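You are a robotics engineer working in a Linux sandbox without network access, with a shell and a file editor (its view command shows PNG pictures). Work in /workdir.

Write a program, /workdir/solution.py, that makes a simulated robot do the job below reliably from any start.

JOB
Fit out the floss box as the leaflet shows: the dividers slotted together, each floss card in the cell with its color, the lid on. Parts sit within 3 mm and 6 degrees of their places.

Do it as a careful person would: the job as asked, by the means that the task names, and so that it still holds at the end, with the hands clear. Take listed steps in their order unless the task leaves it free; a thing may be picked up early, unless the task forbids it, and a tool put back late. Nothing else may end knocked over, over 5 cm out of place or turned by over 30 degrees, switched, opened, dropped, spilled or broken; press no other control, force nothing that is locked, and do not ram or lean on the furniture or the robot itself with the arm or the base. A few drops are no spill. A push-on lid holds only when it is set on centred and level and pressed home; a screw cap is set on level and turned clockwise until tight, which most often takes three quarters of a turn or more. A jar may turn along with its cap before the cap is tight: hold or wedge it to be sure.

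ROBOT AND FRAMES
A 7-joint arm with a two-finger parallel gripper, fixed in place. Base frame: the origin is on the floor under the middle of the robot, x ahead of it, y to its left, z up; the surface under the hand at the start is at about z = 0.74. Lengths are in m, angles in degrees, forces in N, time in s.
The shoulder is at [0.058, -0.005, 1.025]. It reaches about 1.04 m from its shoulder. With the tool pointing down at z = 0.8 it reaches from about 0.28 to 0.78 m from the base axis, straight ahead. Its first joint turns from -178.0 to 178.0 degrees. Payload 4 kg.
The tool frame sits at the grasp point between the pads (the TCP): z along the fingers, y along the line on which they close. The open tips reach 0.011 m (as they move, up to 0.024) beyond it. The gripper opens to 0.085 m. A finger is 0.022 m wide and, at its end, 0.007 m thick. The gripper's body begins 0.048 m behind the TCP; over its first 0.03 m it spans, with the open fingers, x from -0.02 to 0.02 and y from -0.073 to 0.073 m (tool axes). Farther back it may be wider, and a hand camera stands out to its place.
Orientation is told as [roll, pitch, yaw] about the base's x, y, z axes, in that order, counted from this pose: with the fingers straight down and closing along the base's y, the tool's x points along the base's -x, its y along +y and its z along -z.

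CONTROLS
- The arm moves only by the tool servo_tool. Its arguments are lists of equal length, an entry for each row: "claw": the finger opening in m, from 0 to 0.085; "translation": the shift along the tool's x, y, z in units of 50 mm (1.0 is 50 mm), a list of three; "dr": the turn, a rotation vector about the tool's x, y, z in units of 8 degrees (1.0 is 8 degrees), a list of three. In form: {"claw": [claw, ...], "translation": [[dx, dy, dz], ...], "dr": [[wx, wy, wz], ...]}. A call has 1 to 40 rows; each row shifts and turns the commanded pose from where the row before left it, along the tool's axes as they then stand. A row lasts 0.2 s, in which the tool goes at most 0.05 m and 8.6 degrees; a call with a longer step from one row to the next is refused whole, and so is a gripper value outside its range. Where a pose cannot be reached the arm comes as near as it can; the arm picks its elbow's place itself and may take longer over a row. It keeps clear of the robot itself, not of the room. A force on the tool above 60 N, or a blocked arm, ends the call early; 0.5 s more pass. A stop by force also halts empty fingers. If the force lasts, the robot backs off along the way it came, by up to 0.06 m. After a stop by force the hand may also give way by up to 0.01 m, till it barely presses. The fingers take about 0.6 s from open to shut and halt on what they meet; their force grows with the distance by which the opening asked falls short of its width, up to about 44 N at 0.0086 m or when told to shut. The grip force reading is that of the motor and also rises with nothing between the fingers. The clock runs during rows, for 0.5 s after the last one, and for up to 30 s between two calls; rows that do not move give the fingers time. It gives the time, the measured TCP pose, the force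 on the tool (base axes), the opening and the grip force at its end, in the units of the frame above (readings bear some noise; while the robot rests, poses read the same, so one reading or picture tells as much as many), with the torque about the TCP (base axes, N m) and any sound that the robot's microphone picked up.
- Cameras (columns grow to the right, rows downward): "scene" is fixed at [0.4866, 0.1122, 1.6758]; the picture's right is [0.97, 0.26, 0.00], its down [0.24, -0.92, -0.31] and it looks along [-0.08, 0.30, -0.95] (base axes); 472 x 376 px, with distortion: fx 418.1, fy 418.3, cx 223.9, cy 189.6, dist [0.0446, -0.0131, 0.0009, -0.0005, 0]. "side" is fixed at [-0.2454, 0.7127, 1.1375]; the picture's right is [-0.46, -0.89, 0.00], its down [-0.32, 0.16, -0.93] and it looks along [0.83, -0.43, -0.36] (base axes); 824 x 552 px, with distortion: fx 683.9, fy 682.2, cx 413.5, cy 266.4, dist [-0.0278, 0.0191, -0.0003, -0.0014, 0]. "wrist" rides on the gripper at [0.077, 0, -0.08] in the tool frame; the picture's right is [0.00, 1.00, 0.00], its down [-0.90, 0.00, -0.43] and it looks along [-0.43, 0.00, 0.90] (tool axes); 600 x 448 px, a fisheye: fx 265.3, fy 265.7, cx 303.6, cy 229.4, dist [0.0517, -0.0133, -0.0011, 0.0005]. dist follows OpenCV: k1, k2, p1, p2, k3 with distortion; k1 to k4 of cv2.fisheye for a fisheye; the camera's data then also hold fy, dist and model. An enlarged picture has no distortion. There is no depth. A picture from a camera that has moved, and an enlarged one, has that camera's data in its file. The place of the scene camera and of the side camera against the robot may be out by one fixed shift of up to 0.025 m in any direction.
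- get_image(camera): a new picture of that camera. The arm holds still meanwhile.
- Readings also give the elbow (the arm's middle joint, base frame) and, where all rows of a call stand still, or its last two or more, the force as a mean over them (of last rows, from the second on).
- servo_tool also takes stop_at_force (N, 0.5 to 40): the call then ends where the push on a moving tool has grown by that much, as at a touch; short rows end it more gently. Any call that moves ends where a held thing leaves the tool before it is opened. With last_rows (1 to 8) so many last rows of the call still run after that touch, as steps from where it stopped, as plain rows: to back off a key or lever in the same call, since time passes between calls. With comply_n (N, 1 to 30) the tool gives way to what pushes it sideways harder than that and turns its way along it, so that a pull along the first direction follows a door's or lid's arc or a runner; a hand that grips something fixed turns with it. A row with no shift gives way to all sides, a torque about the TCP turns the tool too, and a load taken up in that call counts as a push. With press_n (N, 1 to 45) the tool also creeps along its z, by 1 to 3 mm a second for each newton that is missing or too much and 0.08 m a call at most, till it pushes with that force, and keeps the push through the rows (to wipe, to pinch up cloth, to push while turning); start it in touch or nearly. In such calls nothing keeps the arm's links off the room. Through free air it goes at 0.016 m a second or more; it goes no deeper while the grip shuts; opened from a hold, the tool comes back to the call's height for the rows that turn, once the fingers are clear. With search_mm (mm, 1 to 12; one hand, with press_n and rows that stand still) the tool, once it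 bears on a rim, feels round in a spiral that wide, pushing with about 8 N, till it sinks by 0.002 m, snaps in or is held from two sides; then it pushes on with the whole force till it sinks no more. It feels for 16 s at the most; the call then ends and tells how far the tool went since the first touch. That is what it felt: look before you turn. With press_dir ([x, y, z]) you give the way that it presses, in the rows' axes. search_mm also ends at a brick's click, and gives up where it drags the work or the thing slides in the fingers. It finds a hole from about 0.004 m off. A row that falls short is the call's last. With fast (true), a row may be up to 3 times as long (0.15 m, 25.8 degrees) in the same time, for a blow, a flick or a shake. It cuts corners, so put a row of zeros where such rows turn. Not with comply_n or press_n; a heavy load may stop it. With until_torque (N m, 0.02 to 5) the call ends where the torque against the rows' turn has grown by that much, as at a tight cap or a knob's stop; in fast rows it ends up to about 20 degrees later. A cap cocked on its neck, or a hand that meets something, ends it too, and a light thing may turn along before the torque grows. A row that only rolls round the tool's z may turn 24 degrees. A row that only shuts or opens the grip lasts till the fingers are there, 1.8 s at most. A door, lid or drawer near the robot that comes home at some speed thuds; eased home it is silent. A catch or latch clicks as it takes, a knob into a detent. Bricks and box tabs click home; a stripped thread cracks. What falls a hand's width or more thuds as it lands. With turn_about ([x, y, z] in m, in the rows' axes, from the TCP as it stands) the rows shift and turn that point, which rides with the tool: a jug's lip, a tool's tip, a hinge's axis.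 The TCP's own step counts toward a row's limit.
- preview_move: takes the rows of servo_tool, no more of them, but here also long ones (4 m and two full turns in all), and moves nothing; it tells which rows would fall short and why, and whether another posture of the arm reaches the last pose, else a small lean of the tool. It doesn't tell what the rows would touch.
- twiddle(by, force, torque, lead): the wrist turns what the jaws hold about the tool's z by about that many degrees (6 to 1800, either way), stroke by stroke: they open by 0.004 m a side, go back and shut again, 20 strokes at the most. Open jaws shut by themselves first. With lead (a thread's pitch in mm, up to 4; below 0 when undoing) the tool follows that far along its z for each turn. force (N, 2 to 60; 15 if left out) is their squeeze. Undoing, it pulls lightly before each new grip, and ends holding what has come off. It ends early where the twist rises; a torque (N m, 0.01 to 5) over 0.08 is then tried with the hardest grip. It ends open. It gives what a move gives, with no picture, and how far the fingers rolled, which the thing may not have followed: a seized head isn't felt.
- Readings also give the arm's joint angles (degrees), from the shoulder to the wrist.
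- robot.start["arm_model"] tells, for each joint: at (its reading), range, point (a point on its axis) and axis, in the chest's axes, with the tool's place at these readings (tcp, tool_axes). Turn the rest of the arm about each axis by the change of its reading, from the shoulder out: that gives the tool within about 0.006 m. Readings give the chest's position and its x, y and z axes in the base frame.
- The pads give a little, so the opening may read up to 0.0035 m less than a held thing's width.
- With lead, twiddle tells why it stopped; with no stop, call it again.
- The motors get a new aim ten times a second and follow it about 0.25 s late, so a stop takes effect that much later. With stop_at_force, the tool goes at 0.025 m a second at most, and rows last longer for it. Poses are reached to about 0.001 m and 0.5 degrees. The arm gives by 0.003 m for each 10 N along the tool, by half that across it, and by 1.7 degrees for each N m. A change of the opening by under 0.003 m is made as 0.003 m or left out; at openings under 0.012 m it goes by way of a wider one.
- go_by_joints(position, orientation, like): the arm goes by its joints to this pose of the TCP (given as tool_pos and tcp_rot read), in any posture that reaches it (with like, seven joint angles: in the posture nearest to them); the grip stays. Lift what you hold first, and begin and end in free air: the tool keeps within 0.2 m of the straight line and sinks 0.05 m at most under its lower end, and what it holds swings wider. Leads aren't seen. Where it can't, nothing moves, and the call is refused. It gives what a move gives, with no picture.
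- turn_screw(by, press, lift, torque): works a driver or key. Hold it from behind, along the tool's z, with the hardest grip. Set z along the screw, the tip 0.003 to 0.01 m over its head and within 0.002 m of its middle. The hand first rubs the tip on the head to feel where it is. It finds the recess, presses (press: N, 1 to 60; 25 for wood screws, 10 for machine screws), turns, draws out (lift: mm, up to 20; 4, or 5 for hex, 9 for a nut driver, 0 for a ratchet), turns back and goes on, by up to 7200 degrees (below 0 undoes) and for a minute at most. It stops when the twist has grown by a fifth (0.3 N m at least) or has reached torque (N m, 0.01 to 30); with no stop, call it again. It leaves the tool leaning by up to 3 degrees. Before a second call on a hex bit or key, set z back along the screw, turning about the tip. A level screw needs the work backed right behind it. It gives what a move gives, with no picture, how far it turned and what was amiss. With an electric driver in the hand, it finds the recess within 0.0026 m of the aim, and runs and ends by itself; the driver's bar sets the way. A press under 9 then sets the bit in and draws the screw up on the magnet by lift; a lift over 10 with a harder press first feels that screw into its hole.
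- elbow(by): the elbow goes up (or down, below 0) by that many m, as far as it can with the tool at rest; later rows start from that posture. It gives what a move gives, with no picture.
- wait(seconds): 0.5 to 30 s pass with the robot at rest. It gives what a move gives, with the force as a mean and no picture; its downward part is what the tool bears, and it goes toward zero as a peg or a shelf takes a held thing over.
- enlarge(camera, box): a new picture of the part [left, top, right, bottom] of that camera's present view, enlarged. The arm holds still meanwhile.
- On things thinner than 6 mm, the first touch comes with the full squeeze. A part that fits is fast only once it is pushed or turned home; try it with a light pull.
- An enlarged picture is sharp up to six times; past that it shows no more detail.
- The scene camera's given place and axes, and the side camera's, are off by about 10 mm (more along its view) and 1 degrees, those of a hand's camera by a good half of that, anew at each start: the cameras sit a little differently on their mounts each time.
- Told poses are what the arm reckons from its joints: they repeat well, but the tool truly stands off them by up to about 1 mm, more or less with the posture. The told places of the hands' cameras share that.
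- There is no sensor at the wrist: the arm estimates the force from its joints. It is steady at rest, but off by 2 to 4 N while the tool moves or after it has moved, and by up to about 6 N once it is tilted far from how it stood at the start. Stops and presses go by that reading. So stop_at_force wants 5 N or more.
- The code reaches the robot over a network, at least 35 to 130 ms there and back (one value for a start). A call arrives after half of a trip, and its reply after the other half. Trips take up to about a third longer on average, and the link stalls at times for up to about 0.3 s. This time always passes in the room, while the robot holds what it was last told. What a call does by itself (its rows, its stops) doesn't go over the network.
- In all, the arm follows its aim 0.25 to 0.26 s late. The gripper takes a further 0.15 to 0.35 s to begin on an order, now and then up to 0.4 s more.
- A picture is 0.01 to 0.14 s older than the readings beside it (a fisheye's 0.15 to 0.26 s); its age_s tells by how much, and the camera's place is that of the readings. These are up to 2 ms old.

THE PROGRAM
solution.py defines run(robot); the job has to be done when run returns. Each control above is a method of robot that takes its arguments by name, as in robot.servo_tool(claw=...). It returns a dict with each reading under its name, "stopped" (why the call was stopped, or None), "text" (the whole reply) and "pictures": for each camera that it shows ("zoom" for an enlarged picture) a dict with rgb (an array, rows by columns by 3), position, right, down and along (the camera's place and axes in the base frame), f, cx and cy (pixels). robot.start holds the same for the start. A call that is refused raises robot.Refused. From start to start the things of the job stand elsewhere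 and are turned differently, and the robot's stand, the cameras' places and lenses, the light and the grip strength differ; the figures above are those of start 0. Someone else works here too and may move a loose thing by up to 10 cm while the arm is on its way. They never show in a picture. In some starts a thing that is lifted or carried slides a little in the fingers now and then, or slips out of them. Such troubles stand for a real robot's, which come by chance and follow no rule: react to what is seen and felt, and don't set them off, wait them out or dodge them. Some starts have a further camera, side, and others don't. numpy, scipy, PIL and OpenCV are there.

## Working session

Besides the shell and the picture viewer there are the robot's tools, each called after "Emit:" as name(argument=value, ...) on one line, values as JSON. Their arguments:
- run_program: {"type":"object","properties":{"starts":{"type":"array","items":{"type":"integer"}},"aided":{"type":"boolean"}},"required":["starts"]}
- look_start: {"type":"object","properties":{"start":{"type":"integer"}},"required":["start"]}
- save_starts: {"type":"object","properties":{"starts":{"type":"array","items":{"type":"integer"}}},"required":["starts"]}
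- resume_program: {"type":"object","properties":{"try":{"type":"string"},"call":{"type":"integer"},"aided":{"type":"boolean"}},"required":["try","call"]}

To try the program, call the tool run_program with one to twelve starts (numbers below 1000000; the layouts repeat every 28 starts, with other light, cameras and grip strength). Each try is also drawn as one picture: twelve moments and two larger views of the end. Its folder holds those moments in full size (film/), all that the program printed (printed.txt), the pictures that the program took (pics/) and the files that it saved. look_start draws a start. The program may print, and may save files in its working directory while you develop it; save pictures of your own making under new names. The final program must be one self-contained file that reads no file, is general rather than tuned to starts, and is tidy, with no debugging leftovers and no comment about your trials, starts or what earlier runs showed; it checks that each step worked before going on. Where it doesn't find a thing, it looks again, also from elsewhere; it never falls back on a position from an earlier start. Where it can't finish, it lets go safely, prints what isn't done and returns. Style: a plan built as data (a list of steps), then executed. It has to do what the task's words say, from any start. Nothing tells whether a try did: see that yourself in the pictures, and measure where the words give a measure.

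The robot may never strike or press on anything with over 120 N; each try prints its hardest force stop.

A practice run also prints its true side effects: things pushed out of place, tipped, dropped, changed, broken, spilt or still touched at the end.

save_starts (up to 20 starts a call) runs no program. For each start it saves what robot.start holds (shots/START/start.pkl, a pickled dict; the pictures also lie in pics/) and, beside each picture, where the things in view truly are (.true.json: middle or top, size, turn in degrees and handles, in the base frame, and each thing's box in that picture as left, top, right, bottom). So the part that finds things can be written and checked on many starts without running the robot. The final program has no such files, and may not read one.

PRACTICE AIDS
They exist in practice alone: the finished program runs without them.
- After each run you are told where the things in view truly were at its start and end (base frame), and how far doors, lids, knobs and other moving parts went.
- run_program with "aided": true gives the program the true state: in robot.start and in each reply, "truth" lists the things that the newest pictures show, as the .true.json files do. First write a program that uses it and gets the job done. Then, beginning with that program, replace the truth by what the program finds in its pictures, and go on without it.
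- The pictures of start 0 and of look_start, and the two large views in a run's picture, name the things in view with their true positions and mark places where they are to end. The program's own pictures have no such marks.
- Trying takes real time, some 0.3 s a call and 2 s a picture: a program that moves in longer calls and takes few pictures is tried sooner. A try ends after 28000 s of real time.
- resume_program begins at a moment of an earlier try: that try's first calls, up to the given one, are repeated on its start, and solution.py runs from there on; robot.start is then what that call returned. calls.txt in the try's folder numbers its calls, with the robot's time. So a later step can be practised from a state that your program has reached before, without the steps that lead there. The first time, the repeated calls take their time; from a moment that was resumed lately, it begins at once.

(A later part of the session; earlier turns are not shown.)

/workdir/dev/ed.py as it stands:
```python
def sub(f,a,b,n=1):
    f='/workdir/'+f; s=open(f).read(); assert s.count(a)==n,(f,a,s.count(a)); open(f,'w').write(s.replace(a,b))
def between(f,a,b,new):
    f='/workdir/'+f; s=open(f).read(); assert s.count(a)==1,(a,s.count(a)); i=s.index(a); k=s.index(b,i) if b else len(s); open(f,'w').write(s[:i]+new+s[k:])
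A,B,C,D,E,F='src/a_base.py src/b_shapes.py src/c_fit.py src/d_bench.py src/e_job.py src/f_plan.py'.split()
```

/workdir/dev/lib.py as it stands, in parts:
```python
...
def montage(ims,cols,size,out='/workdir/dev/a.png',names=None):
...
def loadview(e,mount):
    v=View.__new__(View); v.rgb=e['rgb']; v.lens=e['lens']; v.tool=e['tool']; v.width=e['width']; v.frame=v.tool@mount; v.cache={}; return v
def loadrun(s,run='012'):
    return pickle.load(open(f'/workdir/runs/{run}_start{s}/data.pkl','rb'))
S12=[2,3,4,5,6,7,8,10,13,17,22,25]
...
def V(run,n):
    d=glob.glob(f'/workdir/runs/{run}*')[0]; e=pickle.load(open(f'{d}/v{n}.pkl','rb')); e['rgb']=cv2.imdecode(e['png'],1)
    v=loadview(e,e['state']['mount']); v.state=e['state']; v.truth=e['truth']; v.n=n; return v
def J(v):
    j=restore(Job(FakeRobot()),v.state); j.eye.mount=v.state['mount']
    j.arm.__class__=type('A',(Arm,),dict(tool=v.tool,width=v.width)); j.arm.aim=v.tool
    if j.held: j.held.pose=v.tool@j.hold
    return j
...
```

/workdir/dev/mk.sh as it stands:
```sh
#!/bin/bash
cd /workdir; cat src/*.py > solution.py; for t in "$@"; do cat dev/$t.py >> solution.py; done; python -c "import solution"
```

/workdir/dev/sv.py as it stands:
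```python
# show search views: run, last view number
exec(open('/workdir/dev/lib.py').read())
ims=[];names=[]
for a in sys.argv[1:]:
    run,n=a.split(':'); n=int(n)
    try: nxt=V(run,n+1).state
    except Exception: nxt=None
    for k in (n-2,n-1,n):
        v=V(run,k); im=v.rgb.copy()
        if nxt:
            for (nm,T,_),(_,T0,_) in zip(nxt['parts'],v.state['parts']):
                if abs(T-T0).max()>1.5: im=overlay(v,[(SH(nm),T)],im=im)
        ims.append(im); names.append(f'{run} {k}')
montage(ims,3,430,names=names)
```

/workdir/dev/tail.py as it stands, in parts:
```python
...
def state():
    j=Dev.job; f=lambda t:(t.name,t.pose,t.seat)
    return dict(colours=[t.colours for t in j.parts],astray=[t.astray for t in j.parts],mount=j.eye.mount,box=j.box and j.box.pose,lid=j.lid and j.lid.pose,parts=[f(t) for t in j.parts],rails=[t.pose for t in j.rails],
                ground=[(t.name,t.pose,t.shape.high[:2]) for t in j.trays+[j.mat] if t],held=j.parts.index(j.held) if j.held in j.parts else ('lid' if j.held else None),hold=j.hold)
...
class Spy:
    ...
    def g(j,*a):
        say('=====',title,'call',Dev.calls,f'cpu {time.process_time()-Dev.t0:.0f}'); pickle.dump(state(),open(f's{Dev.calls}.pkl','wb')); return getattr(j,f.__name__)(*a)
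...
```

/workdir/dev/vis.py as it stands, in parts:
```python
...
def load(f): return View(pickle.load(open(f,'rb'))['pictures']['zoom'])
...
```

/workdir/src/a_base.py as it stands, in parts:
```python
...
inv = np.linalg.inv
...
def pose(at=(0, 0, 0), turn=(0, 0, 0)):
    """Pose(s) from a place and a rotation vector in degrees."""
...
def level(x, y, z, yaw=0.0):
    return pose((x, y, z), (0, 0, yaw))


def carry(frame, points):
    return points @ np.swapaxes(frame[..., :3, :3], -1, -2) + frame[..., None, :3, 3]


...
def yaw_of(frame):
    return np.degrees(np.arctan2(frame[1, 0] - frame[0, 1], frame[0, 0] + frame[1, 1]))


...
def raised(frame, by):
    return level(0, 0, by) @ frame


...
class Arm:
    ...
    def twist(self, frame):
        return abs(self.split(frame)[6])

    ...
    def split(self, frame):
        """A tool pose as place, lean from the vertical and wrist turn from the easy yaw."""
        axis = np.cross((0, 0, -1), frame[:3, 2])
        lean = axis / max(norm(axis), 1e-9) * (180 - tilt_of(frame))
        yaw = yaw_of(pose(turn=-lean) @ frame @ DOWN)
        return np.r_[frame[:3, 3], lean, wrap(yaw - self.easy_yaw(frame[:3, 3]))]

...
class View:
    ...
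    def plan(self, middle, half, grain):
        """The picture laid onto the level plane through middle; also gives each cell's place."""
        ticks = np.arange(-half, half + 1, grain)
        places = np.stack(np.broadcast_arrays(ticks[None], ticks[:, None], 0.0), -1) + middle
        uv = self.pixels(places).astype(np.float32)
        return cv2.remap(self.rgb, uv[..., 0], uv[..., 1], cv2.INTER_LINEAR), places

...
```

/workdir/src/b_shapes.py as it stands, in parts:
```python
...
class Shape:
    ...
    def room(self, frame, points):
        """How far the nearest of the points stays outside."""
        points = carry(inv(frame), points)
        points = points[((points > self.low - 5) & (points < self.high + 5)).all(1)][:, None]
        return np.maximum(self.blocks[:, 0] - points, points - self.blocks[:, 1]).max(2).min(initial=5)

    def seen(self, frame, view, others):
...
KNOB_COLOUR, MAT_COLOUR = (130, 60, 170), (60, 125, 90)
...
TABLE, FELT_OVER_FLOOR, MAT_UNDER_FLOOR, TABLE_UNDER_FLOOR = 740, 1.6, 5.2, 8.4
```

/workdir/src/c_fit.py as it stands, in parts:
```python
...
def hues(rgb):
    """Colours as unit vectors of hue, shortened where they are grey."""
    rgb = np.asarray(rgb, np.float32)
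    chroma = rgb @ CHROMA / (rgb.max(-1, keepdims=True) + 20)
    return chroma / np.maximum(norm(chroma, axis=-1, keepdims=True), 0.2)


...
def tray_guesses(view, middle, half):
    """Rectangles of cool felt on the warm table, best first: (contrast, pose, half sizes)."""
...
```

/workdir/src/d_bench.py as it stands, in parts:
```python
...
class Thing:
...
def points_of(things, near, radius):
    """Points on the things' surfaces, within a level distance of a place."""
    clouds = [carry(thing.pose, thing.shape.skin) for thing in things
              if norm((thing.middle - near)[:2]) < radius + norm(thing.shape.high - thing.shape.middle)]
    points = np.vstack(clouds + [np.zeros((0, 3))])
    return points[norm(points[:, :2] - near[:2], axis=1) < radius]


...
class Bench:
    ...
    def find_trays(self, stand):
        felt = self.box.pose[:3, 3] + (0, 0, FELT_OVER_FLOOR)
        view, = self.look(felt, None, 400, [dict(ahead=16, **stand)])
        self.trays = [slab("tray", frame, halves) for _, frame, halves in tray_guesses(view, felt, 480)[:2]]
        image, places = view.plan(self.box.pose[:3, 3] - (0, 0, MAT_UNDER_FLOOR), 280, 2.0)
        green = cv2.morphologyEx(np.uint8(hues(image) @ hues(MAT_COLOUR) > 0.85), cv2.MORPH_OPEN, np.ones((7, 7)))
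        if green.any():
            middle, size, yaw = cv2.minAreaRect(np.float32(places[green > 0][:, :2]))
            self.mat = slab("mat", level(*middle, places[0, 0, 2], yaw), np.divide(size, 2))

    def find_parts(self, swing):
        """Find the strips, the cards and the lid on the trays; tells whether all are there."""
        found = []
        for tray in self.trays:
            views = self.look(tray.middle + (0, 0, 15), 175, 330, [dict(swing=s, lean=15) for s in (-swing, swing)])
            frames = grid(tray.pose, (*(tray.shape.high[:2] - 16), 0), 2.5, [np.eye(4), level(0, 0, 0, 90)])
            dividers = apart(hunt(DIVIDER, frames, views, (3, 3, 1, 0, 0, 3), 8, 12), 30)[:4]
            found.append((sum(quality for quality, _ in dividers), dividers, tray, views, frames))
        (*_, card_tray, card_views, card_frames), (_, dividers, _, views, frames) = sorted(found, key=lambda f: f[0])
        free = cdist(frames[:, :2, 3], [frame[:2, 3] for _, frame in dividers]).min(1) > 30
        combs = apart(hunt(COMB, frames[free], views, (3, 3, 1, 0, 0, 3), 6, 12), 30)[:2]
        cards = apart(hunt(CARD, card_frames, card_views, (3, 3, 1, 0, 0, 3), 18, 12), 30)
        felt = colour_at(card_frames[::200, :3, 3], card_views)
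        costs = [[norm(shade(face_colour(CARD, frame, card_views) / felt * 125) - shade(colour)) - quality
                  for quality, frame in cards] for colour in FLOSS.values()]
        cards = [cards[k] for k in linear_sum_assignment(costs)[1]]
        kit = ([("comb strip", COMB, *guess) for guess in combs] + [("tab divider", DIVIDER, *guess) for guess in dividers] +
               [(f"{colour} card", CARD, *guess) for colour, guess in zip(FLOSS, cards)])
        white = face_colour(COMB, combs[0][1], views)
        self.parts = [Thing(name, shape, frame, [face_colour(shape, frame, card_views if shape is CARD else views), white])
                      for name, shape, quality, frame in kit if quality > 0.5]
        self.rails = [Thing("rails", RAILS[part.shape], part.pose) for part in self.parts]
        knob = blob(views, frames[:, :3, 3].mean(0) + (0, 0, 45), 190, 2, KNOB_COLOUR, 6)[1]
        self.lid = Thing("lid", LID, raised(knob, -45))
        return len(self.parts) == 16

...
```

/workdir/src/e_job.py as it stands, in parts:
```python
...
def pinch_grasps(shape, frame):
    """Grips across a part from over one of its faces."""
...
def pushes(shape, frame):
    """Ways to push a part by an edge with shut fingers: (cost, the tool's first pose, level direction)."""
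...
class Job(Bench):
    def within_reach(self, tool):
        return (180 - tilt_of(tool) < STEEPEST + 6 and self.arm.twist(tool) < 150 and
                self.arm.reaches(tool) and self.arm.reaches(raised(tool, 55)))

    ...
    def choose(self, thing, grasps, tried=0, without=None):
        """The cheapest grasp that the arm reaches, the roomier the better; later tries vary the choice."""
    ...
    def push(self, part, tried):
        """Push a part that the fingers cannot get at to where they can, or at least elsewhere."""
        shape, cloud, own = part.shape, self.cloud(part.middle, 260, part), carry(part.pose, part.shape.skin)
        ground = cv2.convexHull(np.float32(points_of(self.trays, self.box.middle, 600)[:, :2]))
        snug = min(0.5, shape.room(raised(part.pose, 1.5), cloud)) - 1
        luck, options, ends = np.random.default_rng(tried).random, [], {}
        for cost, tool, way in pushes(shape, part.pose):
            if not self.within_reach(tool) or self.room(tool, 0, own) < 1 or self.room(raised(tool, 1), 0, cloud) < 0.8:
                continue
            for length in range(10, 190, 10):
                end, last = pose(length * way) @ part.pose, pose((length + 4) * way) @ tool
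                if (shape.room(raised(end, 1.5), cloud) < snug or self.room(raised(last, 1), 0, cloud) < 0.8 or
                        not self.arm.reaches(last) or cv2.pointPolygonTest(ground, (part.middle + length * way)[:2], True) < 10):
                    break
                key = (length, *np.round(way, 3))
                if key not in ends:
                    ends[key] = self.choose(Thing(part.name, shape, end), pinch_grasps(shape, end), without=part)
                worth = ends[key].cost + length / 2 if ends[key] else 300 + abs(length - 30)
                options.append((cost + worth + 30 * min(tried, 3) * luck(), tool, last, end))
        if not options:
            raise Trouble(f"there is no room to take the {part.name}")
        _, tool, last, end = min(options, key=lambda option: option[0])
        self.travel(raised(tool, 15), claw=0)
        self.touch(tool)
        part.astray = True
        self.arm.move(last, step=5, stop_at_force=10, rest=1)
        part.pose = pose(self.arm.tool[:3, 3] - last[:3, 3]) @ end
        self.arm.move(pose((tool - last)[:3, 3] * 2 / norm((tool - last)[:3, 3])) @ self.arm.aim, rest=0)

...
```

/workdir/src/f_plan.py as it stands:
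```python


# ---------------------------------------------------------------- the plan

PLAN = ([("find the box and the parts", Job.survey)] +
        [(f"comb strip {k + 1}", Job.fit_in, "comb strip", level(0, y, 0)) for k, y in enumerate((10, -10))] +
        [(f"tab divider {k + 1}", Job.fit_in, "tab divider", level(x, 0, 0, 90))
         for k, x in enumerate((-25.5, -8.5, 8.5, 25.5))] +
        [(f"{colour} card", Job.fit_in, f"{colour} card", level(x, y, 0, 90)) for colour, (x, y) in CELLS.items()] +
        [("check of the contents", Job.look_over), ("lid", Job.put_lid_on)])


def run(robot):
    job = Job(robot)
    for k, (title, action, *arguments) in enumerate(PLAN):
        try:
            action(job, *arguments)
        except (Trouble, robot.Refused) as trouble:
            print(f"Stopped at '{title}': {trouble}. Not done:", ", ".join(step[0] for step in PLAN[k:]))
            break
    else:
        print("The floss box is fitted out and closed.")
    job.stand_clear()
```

```bash
cd /workdir && cat > dev/t1.py <<'E'
exec(open('/workdir/dev/lib.py').read())
v=V('021_start1',17); j=J(v); p=j.parts[1]; shape=p.shape
cloud, own = j.cloud(p.middle, 260, p), carry(p.pose, p.shape.skin); print(len(cloud),shape.room(raised(p.pose,1.5),cloud))
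ground = cv2.convexHull(np.float32(points_of(j.trays, j.box.middle, 600)[:, :2]))
way=p.pose[:3,0]
for s in (1,-1):
  for L in range(10,190,20):
    end=pose(s*L*way)@p.pose; g=j.choose(Thing('c',shape,end),pinch_grasps(shape,end),without=p)
    print(s*L,round(shape.room(raised(end,1.5),cloud),1),round(cv2.pointPolygonTest(ground,(p.middle+s*L*way)[:2],True)),g and (round(g.cost),g.claw))
for c,T,w in pushes(shape,p.pose):
    if c<=0 and abs(w@way)>.9: print(c,(T[:3,3]-p.middle),j.arm.twist(T).round(),j.within_reach(T),[round(j.room(raised(pose(L*w)@T,1),0,cloud),1) for L in range(0,160,20)])
for t in j.trays+[j.mat]: print(t.name,t.pose[:3,3],yaw_of(t.pose),t.shape.high)
E
python dev/t1.py
```

```text
128047 -0.06718487814225682
10 -0.2 102 None
30 -0.3 82 None
50 -0.3 62 None
70 -0.3 42 None
90 -0.3 22 None
110 -0.0 2 None
130 0.3 -18 None
150 0.3 -38 None
170 5.0 -58 None
-10 -0.0 122 None
-30 -0.0 142 None
-50 -0.0 133 None
-70 -0.0 113 None
-90 1.3 93 None
-110 1.5 73 None
-130 1.6 53 None
-150 1.7 33 (74, 28)
-170 1.9 13 (51, 28)
-10 [-42.11 -39.14  21.53] 158.0 False [np.float64(-0.7), np.float64(-3.4), np.float64(-3.4), np.float64(-3.4), np.float64(-3.4), np.float64(-3.4), np.float64(-3.4), np.float64(0.6)]
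-10 [-42.11 -39.14  19.05] 158.0 False [np.float64(-3.2), np.float64(-5.5), np.float64(-5.9), np.float64(-5.9), np.float64(-5.9), np.float64(-5.9), np.float64(-5.9), np.float64(0.0)]
0 [-42.11 -39.14  23.53] 158.0 False [np.float64(1.3), np.float64(-2.5), np.float64(-3.0), np.float64(-3.1), np.float64(-3.1), np.float64(-3.1), np.float64(-3.2), np.float64(1.3)]
0 [-42.11 -39.14  21.05] 158.0 False [np.float64(-1.2), np.float64(-3.9), np.float64(-3.9), np.float64(-3.9), np.float64(-3.9), np.float64(-3.9), np.float64(-3.9), np.float64(0.6)]
-10 [-39.18 -36.42  22.24] 68.0 True [np.float64(0.0), np.float64(0.0), np.float64(0.0), np.float64(0.0), np.float64(0.0), np.float64(0.0), np.float64(0.0), np.float64(0.0)]
-10 [-39.18 -36.42  18.29] 68.0 True [np.float64(-3.4), np.float64(-3.4), np.float64(-3.5), np.float64(-3.5), np.float64(-3.5), np.float64(-3.5), np.float64(-3.4), np.float64(-3.1)]
0 [-39.18 -36.42  24.24] 68.0 True [np.float64(1.5), np.float64(1.0), np.float64(1.0), np.float64(0.9), np.float64(0.9), np.float64(0.8), np.float64(0.8), np.float64(1.3)]
0 [-39.18 -36.42  20.29] 68.0 True [np.float64(-1.9), np.float64(-1.9), np.float64(-1.9), np.float64(-1.9), np.float64(-1.9), np.float64(-1.9), np.float64(-1.9), np.float64(-1.9)]
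-10 [-42.11 -39.14  21.53] 22.0 True [np.float64(-0.7), np.float64(-3.4), np.float64(-3.4), np.float64(-3.4), np.float64(-3.4), np.float64(-3.4), np.float64(-3.4), np.float64(0.6)]
-10 [-42.11 -39.14  19.05] 22.0 True [np.float64(-3.2), np.float64(-5.5), np.float64(-5.9), np.float64(-5.9), np.float64(-5.9), np.float64(-5.9), np.float64(-5.9), np.float64(0.0)]
0 [-42.11 -39.14  23.53] 22.0 True [np.float64(1.3), np.float64(-2.5), np.float64(-3.0), np.float64(-3.1), np.float64(-3.1), np.float64(-3.1), np.float64(-3.2), np.float64(1.3)]
0 [-42.11 -39.14  21.05] 22.0 True [np.float64(-1.2), np.float64(-3.9), np.float64(-3.9), np.float64(-3.9), np.float64(-3.9), np.float64(-3.9), np.float64(-3.9), np.float64(0.6)]
-10 [-39.18 -36.42  22.24] 112.0 True [np.float64(0.0), np.float64(0.0), np.float64(0.0), np.float64(0.0), np.float64(0.0), np.float64(0.0), np.float64(0.0), np.float64(0.0)]
-10 [-39.18 -36.42  18.29] 112.0 True [np.float64(-3.4), np.float64(-3.4), np.float64(-3.5), np.float64(-3.5), np.float64(-3.5), np.float64(-3.5), np.float64(-3.4), np.float64(-3.1)]
0 [-39.18 -36.42  24.24] 112.0 True [np.float64(1.5), np.float64(1.0), np.float64(1.0), np.float64(0.9), np.float64(0.9), np.float64(0.8), np.float64(0.8), np.float64(1.3)]
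0 [-39.18 -36.42  20.29] 112.0 True [np.float64(-1.9), np.float64(-1.9), np.float64(-1.9), np.float64(-1.9), np.float64(-1.9), np.float64(-1.9), np.float64(-1.9), np.float64(-1.9)]
-10 [42.12 39.15 17.94] 18.0 True [np.float64(-7.0), np.float64(-7.0), np.float64(-7.0), np.float64(-7.0), np.float64(-7.0), np.float64(-3.1), np.float64(-3.5), np.float64(-3.1)]
-10 [42.12 39.15 20.42] 18.0 True [np.float64(-4.5), np.float64(-4.5), np.float64(-4.5), np.float64(-4.5), np.float64(-4.5), np.float64(-1.8), np.float64(-1.8), np.float64(-1.8)]
0 [42.12 39.15 19.94] 18.0 True [np.float64(-5.0), np.float64(-5.0), np.float64(-5.0), np.float64(-5.0), np.float64(-5.0), np.float64(-2.3), np.float64(-2.3), np.float64(-2.3)]
0 [42.12 39.15 22.42] 18.0 True [np.float64(-3.2), np.float64(-3.1), np.float64(-3.1), np.float64(-3.1), np.float64(-3.0), np.float64(-0.5), np.float64(0.2), np.float64(0.2)]
-10 [39.18 36.42 21.13] 108.0 True [np.float64(-1.1), np.float64(-1.1), np.float64(-1.1), np.float64(-1.1), np.float64(-1.1), np.float64(-1.1), np.float64(-1.1), np.float64(-1.1)]
-10 [39.18 36.42 17.18] 108.0 True [np.float64(-3.4), np.float64(-3.5), np.float64(-3.5), np.float64(-3.5), np.float64(-3.5), np.float64(-3.4), np.float64(-3.4), np.float64(-3.4)]
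0 [39.18 36.42 23.13] 108.0 True [np.float64(0.8), np.float64(0.9), np.float64(0.9), np.float64(0.9), np.float64(0.9), np.float64(0.9), np.float64(0.9), np.float64(0.9)]
0 [39.18 36.42 19.18] 108.0 True [np.float64(-3.0), np.float64(-3.0), np.float64(-3.0), np.float64(-3.0), np.float64(-3.0), np.float64(-3.0), np.float64(-3.0), np.float64(-3.0)]
-10 [42.12 39.15 17.94] 162.0 False [np.float64(-7.0), np.float64(-7.0), np.float64(-7.0), np.float64(-7.0), np.float64(-7.0), np.float64(-3.1), np.float64(-3.5), np.float64(-3.1)]
-10 [42.12 39.15 20.42] 162.0 False [np.float64(-4.5), np.float64(-4.5), np.float64(-4.5), np.float64(-4.5), np.float64(-4.5), np.float64(-1.8), np.float64(-1.8), np.float64(-1.8)]
0 [42.12 39.15 19.94] 162.0 False [np.float64(-5.0), np.float64(-5.0), np.float64(-5.0), np.float64(-5.0), np.float64(-5.0), np.float64(-2.3), np.float64(-2.3), np.float64(-2.3)]
0 [42.12 39.15 22.42] 162.0 False [np.float64(-3.2), np.float64(-3.1), np.float64(-3.1), np.float64(-3.1), np.float64(-3.0), np.float64(-0.5), np.float64(0.2), np.float64(0.2)]
-10 [39.18 36.42 21.13] 72.0 True [np.float64(-1.1), np.float64(-1.1), np.float64(-1.1), np.float64(-1.1), np.float64(-1.1), np.float64(-1.1), np.float64(-1.1), np.float64(-1.1)]
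-10 [39.18 36.42 17.18] 72.0 True [np.float64(-3.4), np.float64(-3.5), np.float64(-3.5), np.float64(-3.5), np.float64(-3.5), np.float64(-3.4), np.float64(-3.4), np.float64(-3.4)]
0 [39.18 36.42 23.13] 72.0 True [np.float64(0.8), np.float64(0.9), np.float64(0.9), np.float64(0.9), np.float64(0.9), np.float64(0.9), np.float64(0.9), np.float64(0.9)]
0 [39.18 36.42 19.18] 72.0 True [np.float64(-3.0), np.float64(-3.0), np.float64(-3.0), np.float64(-3.0), np.float64(-3.0), np.float64(-3.0), np.float64(-3.0), np.float64(-3.0)]
tray [699.51  99.04 750.87] 133.5 [132. 145.   0.]
tray [371.64 432.43 750.87] 135.0 [135. 147.   0.]
mat [437.   363.94 744.07] 44.63965225219727 [147.75 215.44   0.  ]
```

```bash
cd /workdir && cat > dev/t1.py <<'E'
exec(open('/workdir/dev/lib.py').read())
cal=pickle.load(open('dev/cal.pkl','rb')); ims=[]
for s in S12:
    if s==3: continue
    d=loadrun(s); M,Bx=cal[s]
    if s==2: print(list(d))
    view=loadview(d['o'] if 'o' in d else d['over'] if 'over' in d else d[list(d)[0]],M); break
for run in ('021_start1','021_start7','019_start5'):
    view=V(run,6); Bx=view.state['box']; felt=Bx[:3,3]+(0,0,1.6)
    tr=tray_guesses(view,felt,480)[:2]
    image, places = view.plan(Bx[:3, 3] - (0, 0, MAT_UNDER_FLOOR), 280, 2.0)
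    green = cv2.morphologyEx(np.uint8(hues(image) @ hues(MAT_COLOUR) > 0.85), cv2.MORPH_OPEN, np.ones((7, 7)))
    P=places[green>0]
    for _,T,h in tr: P=P[(abs(carry(inv(T),P)[:,:2])>h).any(1)]
    mid,size,yaw=cv2.minAreaRect(np.float32(P[:,:2])); Mt=level(*mid,0,yaw); print(run,np.array(size)/2,yaw,(inv(Mt)@Bx)[:2,3],[((inv(Mt)@T)[:2,3],round(yaw_of(T),1),h) for _,T,h in tr])
    im=view.plan(felt,480,2.0)[0]; ims.append(im)
montage(ims,3,480)
E
python dev/t1.py
```

```text
['truth', 'told', 'over', 'box0', 'box1', 'box2', 'box3', 'fing', 'c0', 'c1', 'd0', 'd1', 'l0', 'l1', 'l2', 'L']
021_start1 [147.72  78.26] 44.34145736694336 [ 56.37 -10.03] [(array([   2.06, -235.26]), np.float64(133.5), (np.float64(132.0), np.float64(145.0))), (array([  0.58, 232.35]), np.float64(135.0), (np.float64(135.0), np.float64(147.0)))]
021_start7 [147.08  78.49] 45.00001907348633 [9.9  0.71] [(array([  0.9 , 234.71]), np.float64(135.0), (np.float64(134.0), np.float64(145.0))), (array([   1.9 , -232.29]), np.float64(135.0), (np.float64(133.0), np.float64(146.0)))]
019_start5 [147.79  78.49] 45.0 [ 9.19 -0.71] [(array([  1.3 , 232.58]), np.float64(133.5), (np.float64(135.0), np.float64(146.0))), (array([  -5.81, -234.71]), np.float64(135.0), (np.float64(132.0), np.float64(145.0)))]
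```

View /workdir/dev/a.png

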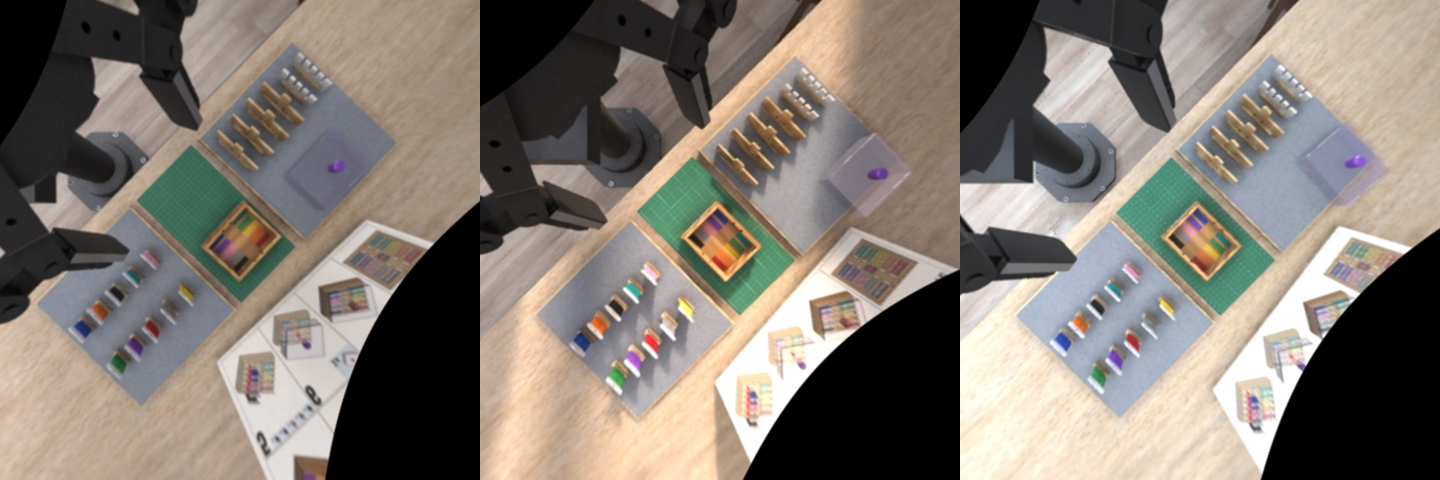

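```bash
cd /workdir && python - <<'X'
exec(open('/workdir/dev/ed.py').read())
sub(D,'''        if green.any():
            middle, size, yaw = cv2.minAreaRect(np.float32(places[green > 0][:, :2]))
''','''        for tray in self.trays:
            green &= (abs(carry(inv(tray.pose), places)[..., :2]) > tray.shape.high[:2]).any(-1)
        if green.any():
            middle, size, yaw = cv2.minAreaRect(np.float32(places[green > 0][:, :2]))
''')
sub(E,"self.room(raised(tool, 1), 0, cloud) < 0.8","self.room(raised(tool, 0.7), 0, cloud) < 0.2")
sub(E,"self.room(raised(last, 1), 0, cloud) < 0.8","self.room(raised(last, 0.7), 0, cloud) < 0.2")
sub(E,"for length in range(10, 190, 10):","for length in (10, 20, 30, *range(45, 190, 15)):")
sub(B,'''        points = points[((points > self.low - 5) & (points < self.high + 5)).all(1)][:, None]
        return np.maximum(self.blocks[:, 0] - points, points - self.blocks[:, 1]).max(2).min(initial=5)
''','''        points = points[((points > self.low - 5) & (points < self.high + 5)).all(1)].T
        return min(np.maximum(low[:, None] - points, points - high[:, None]).max(0).min(initial=5) for low, high in self.blocks)
''')
sub(B,'''        points = carry(inv(frame), points)
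        points = points[((points > self.low - 5) & (points < self.high + 5)).all(1)].T
''','''        points = frame[:3, :3].T @ (points - frame[:3, 3]).T
        points = points[:, ((points > self.low[:, None] - 5) & (points < self.high[:, None] + 5)).all(0)]
''')
X
cat > dev/t1.py <<'E'
exec(open('/workdir/dev/lib.py').read())
v=V('021_start1',17); j=J(v); p=j.parts[1]
j.travel=lambda *a,**k:None; j.touch=lambda g:print('start',g[:3,3]-p.middle,j.arm.split(g)[3:]); j.arm.move=lambda g,**k:print('to',g[:3,3]-p.middle)
t=time.time(); j.push(p,0); print(time.time()-t)
E
python dev/t1.py; dev/mk.sh tail drop
```

```text
start [-39.18 -36.42  24.24] [  0.    0.    0.  -68.2]
to [-14.28 -13.27  24.24]
to [-37.72 -35.06  24.24]
10.948014974594116
```

Emit:
run_program(starts=[7,1], aided=true)

```text
start 7: the program ran to its end; ended at 527 s after 174 calls; force stops 1, the hardest at 60 N; side effects: none; picture: runs/023_start7/film.png
truly, at the start (base frame, m): floss box middle [0.435, 0.378, 0.758], turned -45.0 degrees; comb strip middle [0.584, 0.109, 0.762], turned 45.0 degrees; comb strip middle [0.613, 0.08, 0.762], turned 45.0 degrees; tab divider middle [0.464, 0.229, 0.769], turned -45.0 degrees; tab divider middle [0.493, 0.2, 0.769], turned -45.0 degrees; tab divider middle [0.523, 0.17, 0.769], turned -45.0 degrees; tab divider middle [0.553, 0.14, 0.769], turned -45.0 degrees; floss card middle [0.302, 0.571, 0.77], turned -45.0 degrees; floss card middle [0.202, 0.536, 0.77], turned -45.0 degrees; floss card middle [0.367, 0.506, 0.77], turned -45.0 degrees; floss card middle [0.237, 0.636, 0.77], turned -45.0 degrees; floss card middle [0.267, 0.471, 0.77], turned -45.0 degrees; floss card middle [0.234, 0.504, 0.77], turned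 -45.0 degrees; floss card middle [0.334, 0.538, 0.77], turned -45.0 degrees; floss card middle [0.299, 0.439, 0.77], turned -45.0 degrees; floss card middle [0.269, 0.603, 0.77], turned -45.0 degrees
truly, at the end (base frame, m): floss box middle [0.435, 0.378, 0.758], turned -45.0 degrees; comb strip middle [0.441, 0.386, 0.76], turned 135.0 degrees; comb strip middle [0.57, 0.305, 0.752], turned 31.0 degrees; tab divider middle [0.463, 0.229, 0.769], turned -45.0 degrees; tab divider middle [0.493, 0.2, 0.769], turned -45.0 degrees; tab divider middle [0.523, 0.17, 0.769], turned -45.0 degrees; tab divider middle [0.551, 0.142, 0.769], turned -45.0 degrees; floss card middle [0.302, 0.571, 0.77], turned -45.0 degrees; floss card middle [0.202, 0.536, 0.77], turned -45.0 degrees; floss card middle [0.367, 0.506, 0.77], turned -45.0 degrees; floss card middle [0.237, 0.636, 0.77], turned -45.0 degrees; floss card middle [0.267, 0.471, 0.77], turned -45.0 degrees; floss card middle [0.234, 0.504, 0.77], turned -45.0 degrees; floss card middle [0.334, 0.538, 0.77], turned -45.0 degrees; floss card middle [0.299, 0.439, 0.77], turned -45.0 degrees; floss card middle [0.269, 0.603, 0.77], turned -45.0 degrees
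Stopped at 'comb strip 2': the arm stopped: fell short. Not done: comb strip 2, tab divider 1, tab divider 2, tab divider 3, tab divider 4, red card, orange card, yellow card, green card, teal card, blue card, purple card, pink card, grey card, black card, check of the contents, lid

start 1: the program ran to its end; ended at 470 s after 118 calls; force stops 0; side effects: none; picture: runs/023_start1/film.png
truly, at the start (base frame, m): floss box middle [0.581, 0.299, 0.758], turned -136.0 degrees; comb strip middle [0.692, 0.002, 0.762], turned 44.0 degrees; comb strip middle [0.721, -0.028, 0.762], turned 44.0 degrees; tab divider middle [0.573, 0.124, 0.769], turned -46.0 degrees; tab divider middle [0.603, 0.094, 0.769], turned -46.0 degrees; tab divider middle [0.632, 0.064, 0.769], turned -46.0 degrees; tab divider middle [0.661, 0.034, 0.769], turned -46.0 degrees; floss card middle [0.408, 0.462, 0.77], turned -45.0 degrees; floss card middle [0.308, 0.427, 0.77], turned -45.0 degrees; floss card middle [0.473, 0.397, 0.77], turned -45.0 degrees; floss card middle [0.343, 0.527, 0.77], turned -45.0 degrees; floss card middle [0.373, 0.362, 0.77], turned -45.0 degrees; floss card middle [0.34, 0.395, 0.77], turned -45.0 degrees; floss card middle [0.44, 0.43, 0.77], turned -45.0 degrees; floss card middle [0.406, 0.33, 0.77], turned -45.0 degrees; floss card middle [0.375, 0.495, 0.77], turned -45.0 degrees
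truly, at the end (base frame, m): floss box middle [0.581, 0.299, 0.758], turned -136.0 degrees; comb strip middle [0.605, 0.214, 0.744], turned 44.0 degrees; comb strip middle [0.721, -0.028, 0.762], turned 44.0 degrees; tab divider middle [0.573, 0.124, 0.769], turned -46.0 degrees; tab divider middle [0.602, 0.094, 0.769], turned -46.0 degrees; tab divider middle [0.632, 0.064, 0.769], turned -46.0 degrees; tab divider middle [0.661, 0.034, 0.769], turned -46.0 degrees; floss card middle [0.408, 0.462, 0.77], turned -45.0 degrees; floss card middle [0.308, 0.427, 0.77], turned -45.0 degrees; floss card middle [0.473, 0.397, 0.77], turned -45.0 degrees; floss card middle [0.343, 0.527, 0.77], turned -45.0 degrees; floss card middle [0.373, 0.362, 0.77], turned -45.0 degrees; floss card middle [0.34, 0.395, 0.77], turned -45.0 degrees; floss card middle [0.44, 0.43, 0.77], turned -45.0 degrees; floss card middle [0.406, 0.33, 0.77], turned -45.0 degrees; floss card middle [0.375, 0.495, 0.77], turned -45.0 degrees
Stopped at 'comb strip 1': the arm stopped: fell short. Not done: comb strip 1, comb strip 2, tab divider 1, tab divider 2, tab divider 3, tab divider 4, red card, orange card, yellow card, green card, teal card, blue card, purple card, pink card, grey card, black card, check of the contents, lid
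```

```bash
cd /workdir; cat > dev/br.sh <<'E'
#!/bin/bash
# events of a run: br.sh RUN [from-pattern]
sed -n "/${2:-=====}/,\$p" /workdir/runs/$1/log.txt | awk '/^  view/{next} /^ part /{next} /^    move/{ if ($0 ~ /F\[[^]]*\] +[a-zA-Z]/) {s=$0; sub(/ the commanded pose.*/,"",s); sub(/the force on the tool changed by as much as was asked;/,"touch",s); print substr(s,4,170)}; next} /^  refit/&&/True/&&!/lid/{next} /^ sits/&&/False \[ *[0-9][0-9]/{next} {print substr($0,1,165)}'
E
chmod +x dev/br.sh; dev/br.sh 023_start7 "comb strip 1"; dev/br.sh 023_start1 DROP | head -30
```

```text
===== comb strip 1 call 24 cpu 11
 take comb strip w4 lean 0 cost 1 claw 16 scoop False
  DROP at row 17 of 18 call 30 [442.1 385.8 818.7]
TROUBLE the comb strip slipped out
 search comb strip 0 v16 at [442.1 385.7] True 0.47/0.36 0.47/0.37 0.47/0.36 0.33/0.43 [441.5 385.8 748.4] y135.2 t0.4 ERR[ 0.5 -0.1  0.4] ty135.0 tt0 cpu 27
 sits comb strip True [0.6 0.4]
===== comb strip 2 call 40 cpu 27
 take comb strip w4 lean 0 cost 1 claw 16 scoop False
  DROP at row 5 of 18 call 46 [543.  192.6 832.9]
TROUBLE the comb strip slipped out
 search comb strip 1 v20 at [543.  192.5] True 0.51/0.86 0.50/0.86 0.49/0.86 0.49/0.86 [584.9 143.7 752.1] y46.4 t69.3 ERR[0.1 0.1 0.3] ty46.0 tt69 cpu 46
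 push comb strip call 56
 move c59 t172.4 [586.4 128.1 783.6] [  0.4  -0.1   0.  122.4] e[10.8 10.7  3.9] w0.0 F[1.7, -1.7, 1.8] stopped in row 15: touch
 search comb strip 1 v23 at [552.6  92.1] True 0.48/0.46 0.26/0.83 0.25/0.85 0.26/0.75 [563.8 138.1 758.4] y35.0 t89.2 ERR[-0.2  0.3  0.5] ty35.0 tt90 cpu 75
 push comb strip call 67
 move c70 t215.1 [553.  108.1 782.6] [  0.1   0.1   0.  112.3] e[-17.  -13.5   2. ] w9.7 F[1.0, -1.5, 0.4] stopped in row 8: the force on the tool passed its limit at 60 
 search comb strip 1 v26 at [590.5 140.8] True 0.53/0.40 0.53/0.40 0.53/0.40 0.27/0.59 [576.5 155.5 758.8] y45.3 t107.1 ERR[-0.4  0.5  0.3] ty45.0 tt106 cpu 99
 push comb strip call 78
 search comb strip 1 v29 at [599.2 161.8] True 0.51/0.46 0.48/0.46 0.41/0.46 0.28/0.69 [580.9 158.3 752.4] y46.3 t89.8 ERR[-0.4  0.   0.4] ty46.0 tt90 cpu 127
 lid [705.6 250.4 750.2] y45.5 t0.9 0.6881619095802307
 take comb strip w24 lean 0 cost 17 claw 40 scoop False
 shelve comb strip call 96
 move c97 t316.8 [667.  187.5 826.7] [  0.2  -0.6   0.  -30.6] e[-30.   -7.    7.1] w24.2 F[0.7, 0.6, -0.6] fell short 
TROUBLE the arm stopped: fell short
 lay_down comb strip call 97
 search comb strip 1 v34 at [572.4 299.8] True 0.54/0.41 0.54/0.41 0.54/0.41 0.27/0.77 [565.8 309.1 752.2] y31.8 t90.4 ERR[-0.9 -0.1  0.1] ty32.0 tt90 cpu 146
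 lid [705.1 250.  750.7] y45.5 t0.2 0.6749275922775269
 take comb strip w24 lean 0 cost 8 claw 40 scoop False
 shelve comb strip call 116
 move c117 t368.1 [624.3 256.5 835.9] [  0.4   0.    0.  -32.7] e[-49.6  38.6  13.4] w24.2 F[0.0, -1.3, -0.6] fell short 
TROUBLE the arm stopped: fell short
 lay_down comb strip call 117
 search comb strip 1 v39 at [572.  299.5] True 0.54/0.41 0.28/0.77 0.28/0.78 0.27/0.77 [562.8 315.1 752.1] y31.0 t90.1 ERR[-0.  -0.2  0.1] ty31.0 tt90 cpu 167
 lid [705.1 250.2 750.8] y45.6 t0.5 0.7135889530181885
 take comb strip w24 lean 0 cost 5 claw 40 scoop False
 shelve comb strip call 136
 move c137 t419.1 [622.1 260.8 834.9] [  0.2   0.4   0.  -32.8] e[-51.9  43.   12.3] w24.2 F[0.6, -1.4, 0.1] fell short 
TROUBLE the arm stopped: fell short
 lay_down comb strip call 137
 search comb strip 1 v44 at [571.9 299.4] True 0.53/0.41 0.28/0.79 0.27/0.78 0.25/0.78 [565.7 310.  752.1] y31.2 t89.6 ERR[-0.1 -0.3  0.2] ty31.0 tt90 cpu 184
 push comb strip call 149
 search comb strip 1 v47 at [576.8 291.7] True 0.53/0.41 0.27/0.76 0.25/0.76 0.31/0.56 [570.5 301.9 752.1] y31.5 t90.4 ERR[-0.2 -0.3  0.1] ty31.0 tt90 cpu 218
 lid [705.1 249.9 750.7] y45.5 t0.4 0.6833304762840271
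 take comb strip w24 lean 0 cost 6 claw 40 scoop False
 shelve comb strip call 167
 move c168 t516.7 [626.6 253.8 835.2] [  0.3  -0.    0.  -32.1] e[-47.   36.3  13. ] w24.2 F[0.3, -0.2, -0.9] fell short 
TROUBLE the arm stopped: fell short
 lay_down comb strip call 168
TROUBLE the arm stopped: fell short
END cpu 220
  DROP at row 9 of 15 call 30 [598.3 261.3 833.9]
TROUBLE the comb strip slipped out
 search comb strip 1 v16 at [598.  261.7] True 0.47/0.76 0.47/0.76 0.42/0.76 0.42/0.76 [610.1 234.2 746.4] y-136.6 t101.0 ERR[ 0.2 -1.3  0.1] ty44.0 tt99 cpu 28
 push comb strip call 40
 search comb strip 1 v19 at [596.1 205.3] True 0.50/0.74 0.47/0.74 0.45/0.76 0.44/0.76 [588.9 213.6 745.8] y43.5 t100.1 ERR[ 1.   0.1 -0.3] ty44.0 tt100 cpu 58
 push comb strip call 51
 move c52 t172.0 [565.3 162.5 829. ] [  5.2   2.5   0.  -49.1] e[ 7.1 -5.8 47. ] w0.0 F[0.2, -1.2, -2.7] fell short 
TROUBLE the arm stopped: fell short
 search comb strip 1 v22 at [597.  205.1] True 0.48/0.76 0.47/0.76 0.45/0.77 0.44/0.77 [588.7 213.5 745.9] y-136.1 t100.0 ERR[ 0.8 -0.1 -0.2] ty44.0 tt100 cpu 89
 push comb strip call 60
 search comb strip 1 v25 at [574.1 184.3] True 0.49/0.71 0.48/0.71 0.47/0.72 0.47/0.71 [566.9 192.1 745.7] y42.7 t97.1 ERR[ 1.1 -0.5  0.2] ty44.0 tt100 cpu 122
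 push comb strip call 71
 move c72 t271.0 [599.4 187.4 829.3] [  7.4   3.4   0.  -43.5] e[-11.  -36.6  46.1] w0.0 F[-0.8, -3.4, -2.3] fell short 
TROUBLE the arm stopped: fell short
 search comb strip 1 v28 at [575.1 183.5] True 0.51/0.64 0.51/0.64 0.49/0.64 0.49/0.64 [567.  192.2 745.7] y43.7 t99.3 ERR[ 1.2 -0.4 -0.2] ty44.0 tt100 cpu 156
 push comb strip call 80
 search comb strip 1 v31 at [589.4 197.1] True 0.50/0.70 0.48/0.70 0.44/0.70 0.41/0.71 [581.4 206.2 745.6] y43.3 t99.5 ERR[ 0.5 -0.4 -0.3] ty44.0 tt100 cpu 189
 push comb strip call 91
 search comb strip 1 v34 at [611.7 218.7] True 0.49/0.82 0.46/0.82 0.38/0.82 0.35/0.83 [603.7 227.8 745.7] y43.3 t99.8 ERR[ 0.8 -0.8 -0.3] ty44.0 tt99 cpu 220
 push comb strip call 102
 search comb strip 1 v37 at [589.3 199.5] True 0.50/0.72 0.50/0.72 0.49/0.73 0.49/0.72 [582.6 207.7 745.6] y43.1 t98.7 ERR[ 0.8  0.1 -0.2] ty44.0 tt100 cpu 250
 push comb strip call 113
TROUBLE the arm stopped: fell short
END cpu 264
```

```bash
cd /workdir && grep -E "move c(57|58|59|60|68|69|70|71|72) " runs/023_start7/log.txt | cut -c1-140; python dev/sv.py 023_start7:20 023_start7:23 023_start7:26
```

```text
    move c57 t167.3 [629.9 175.3 793.7] [  0.5   0.4   0.  118.8] e[ 0.2  0.3 -1. ] w0.0 F[0.9, -1.0, 0.1]  
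    move c58 t168.8 [629.2 175.2 779.2] [  0.5   0.5   0.  118.8] e[-0.5  0.2 -0.5] w0.0 F[1.3, -0.7, -0.3]  
    move c59 t172.4 [586.4 128.1 783.6] [  0.4  -0.1   0.  122.4] e[10.8 10.7  3.9] w0.0 F[1.7, -1.7, 1.8] stopped in row 15: the force on t
    move c60 t173.2 [588.8 130.9 783.8] [  0.4  -0.1   0.  122.3] e[1.  1.3 0.2] w0.0 F[1.9, -2.0, 0.6]  
    move c68 t211.4 [529.7  93.3 796.2] [  0.1  -0.    0.  113.4] e[-0.3  0.   0.6] w0.0 F[0.3, -0.6, -1.0]  
    move c69 t213.0 [530.3  93.6 780.3] [  0.2   0.    0.  113.3] e[ 0.3  0.3 -0.3] w0.0 F[1.6, -0.2, -0.3]  
    move c70 t215.1 [553.  108.1 782.6] [  0.1   0.1   0.  112.3] e[-17.  -13.5   2. ] w9.7 F[1.0, -1.5, 0.4] stopped in row 8: the force on
    move c71 t215.9 [551.6 107.2 782.3] [  0.1  -0.    0.  112.4] e[ 0.2  0.3 -0.3] w0.0 F[0.8, -1.1, 0.2]  
    move c72 t217.4 [552.1 107.3 826.7] [  0.1  -0.    0.  112.4] e[0.7 0.4 0.1] w0.0 F[1.9, -0.3, 0.4]  
```

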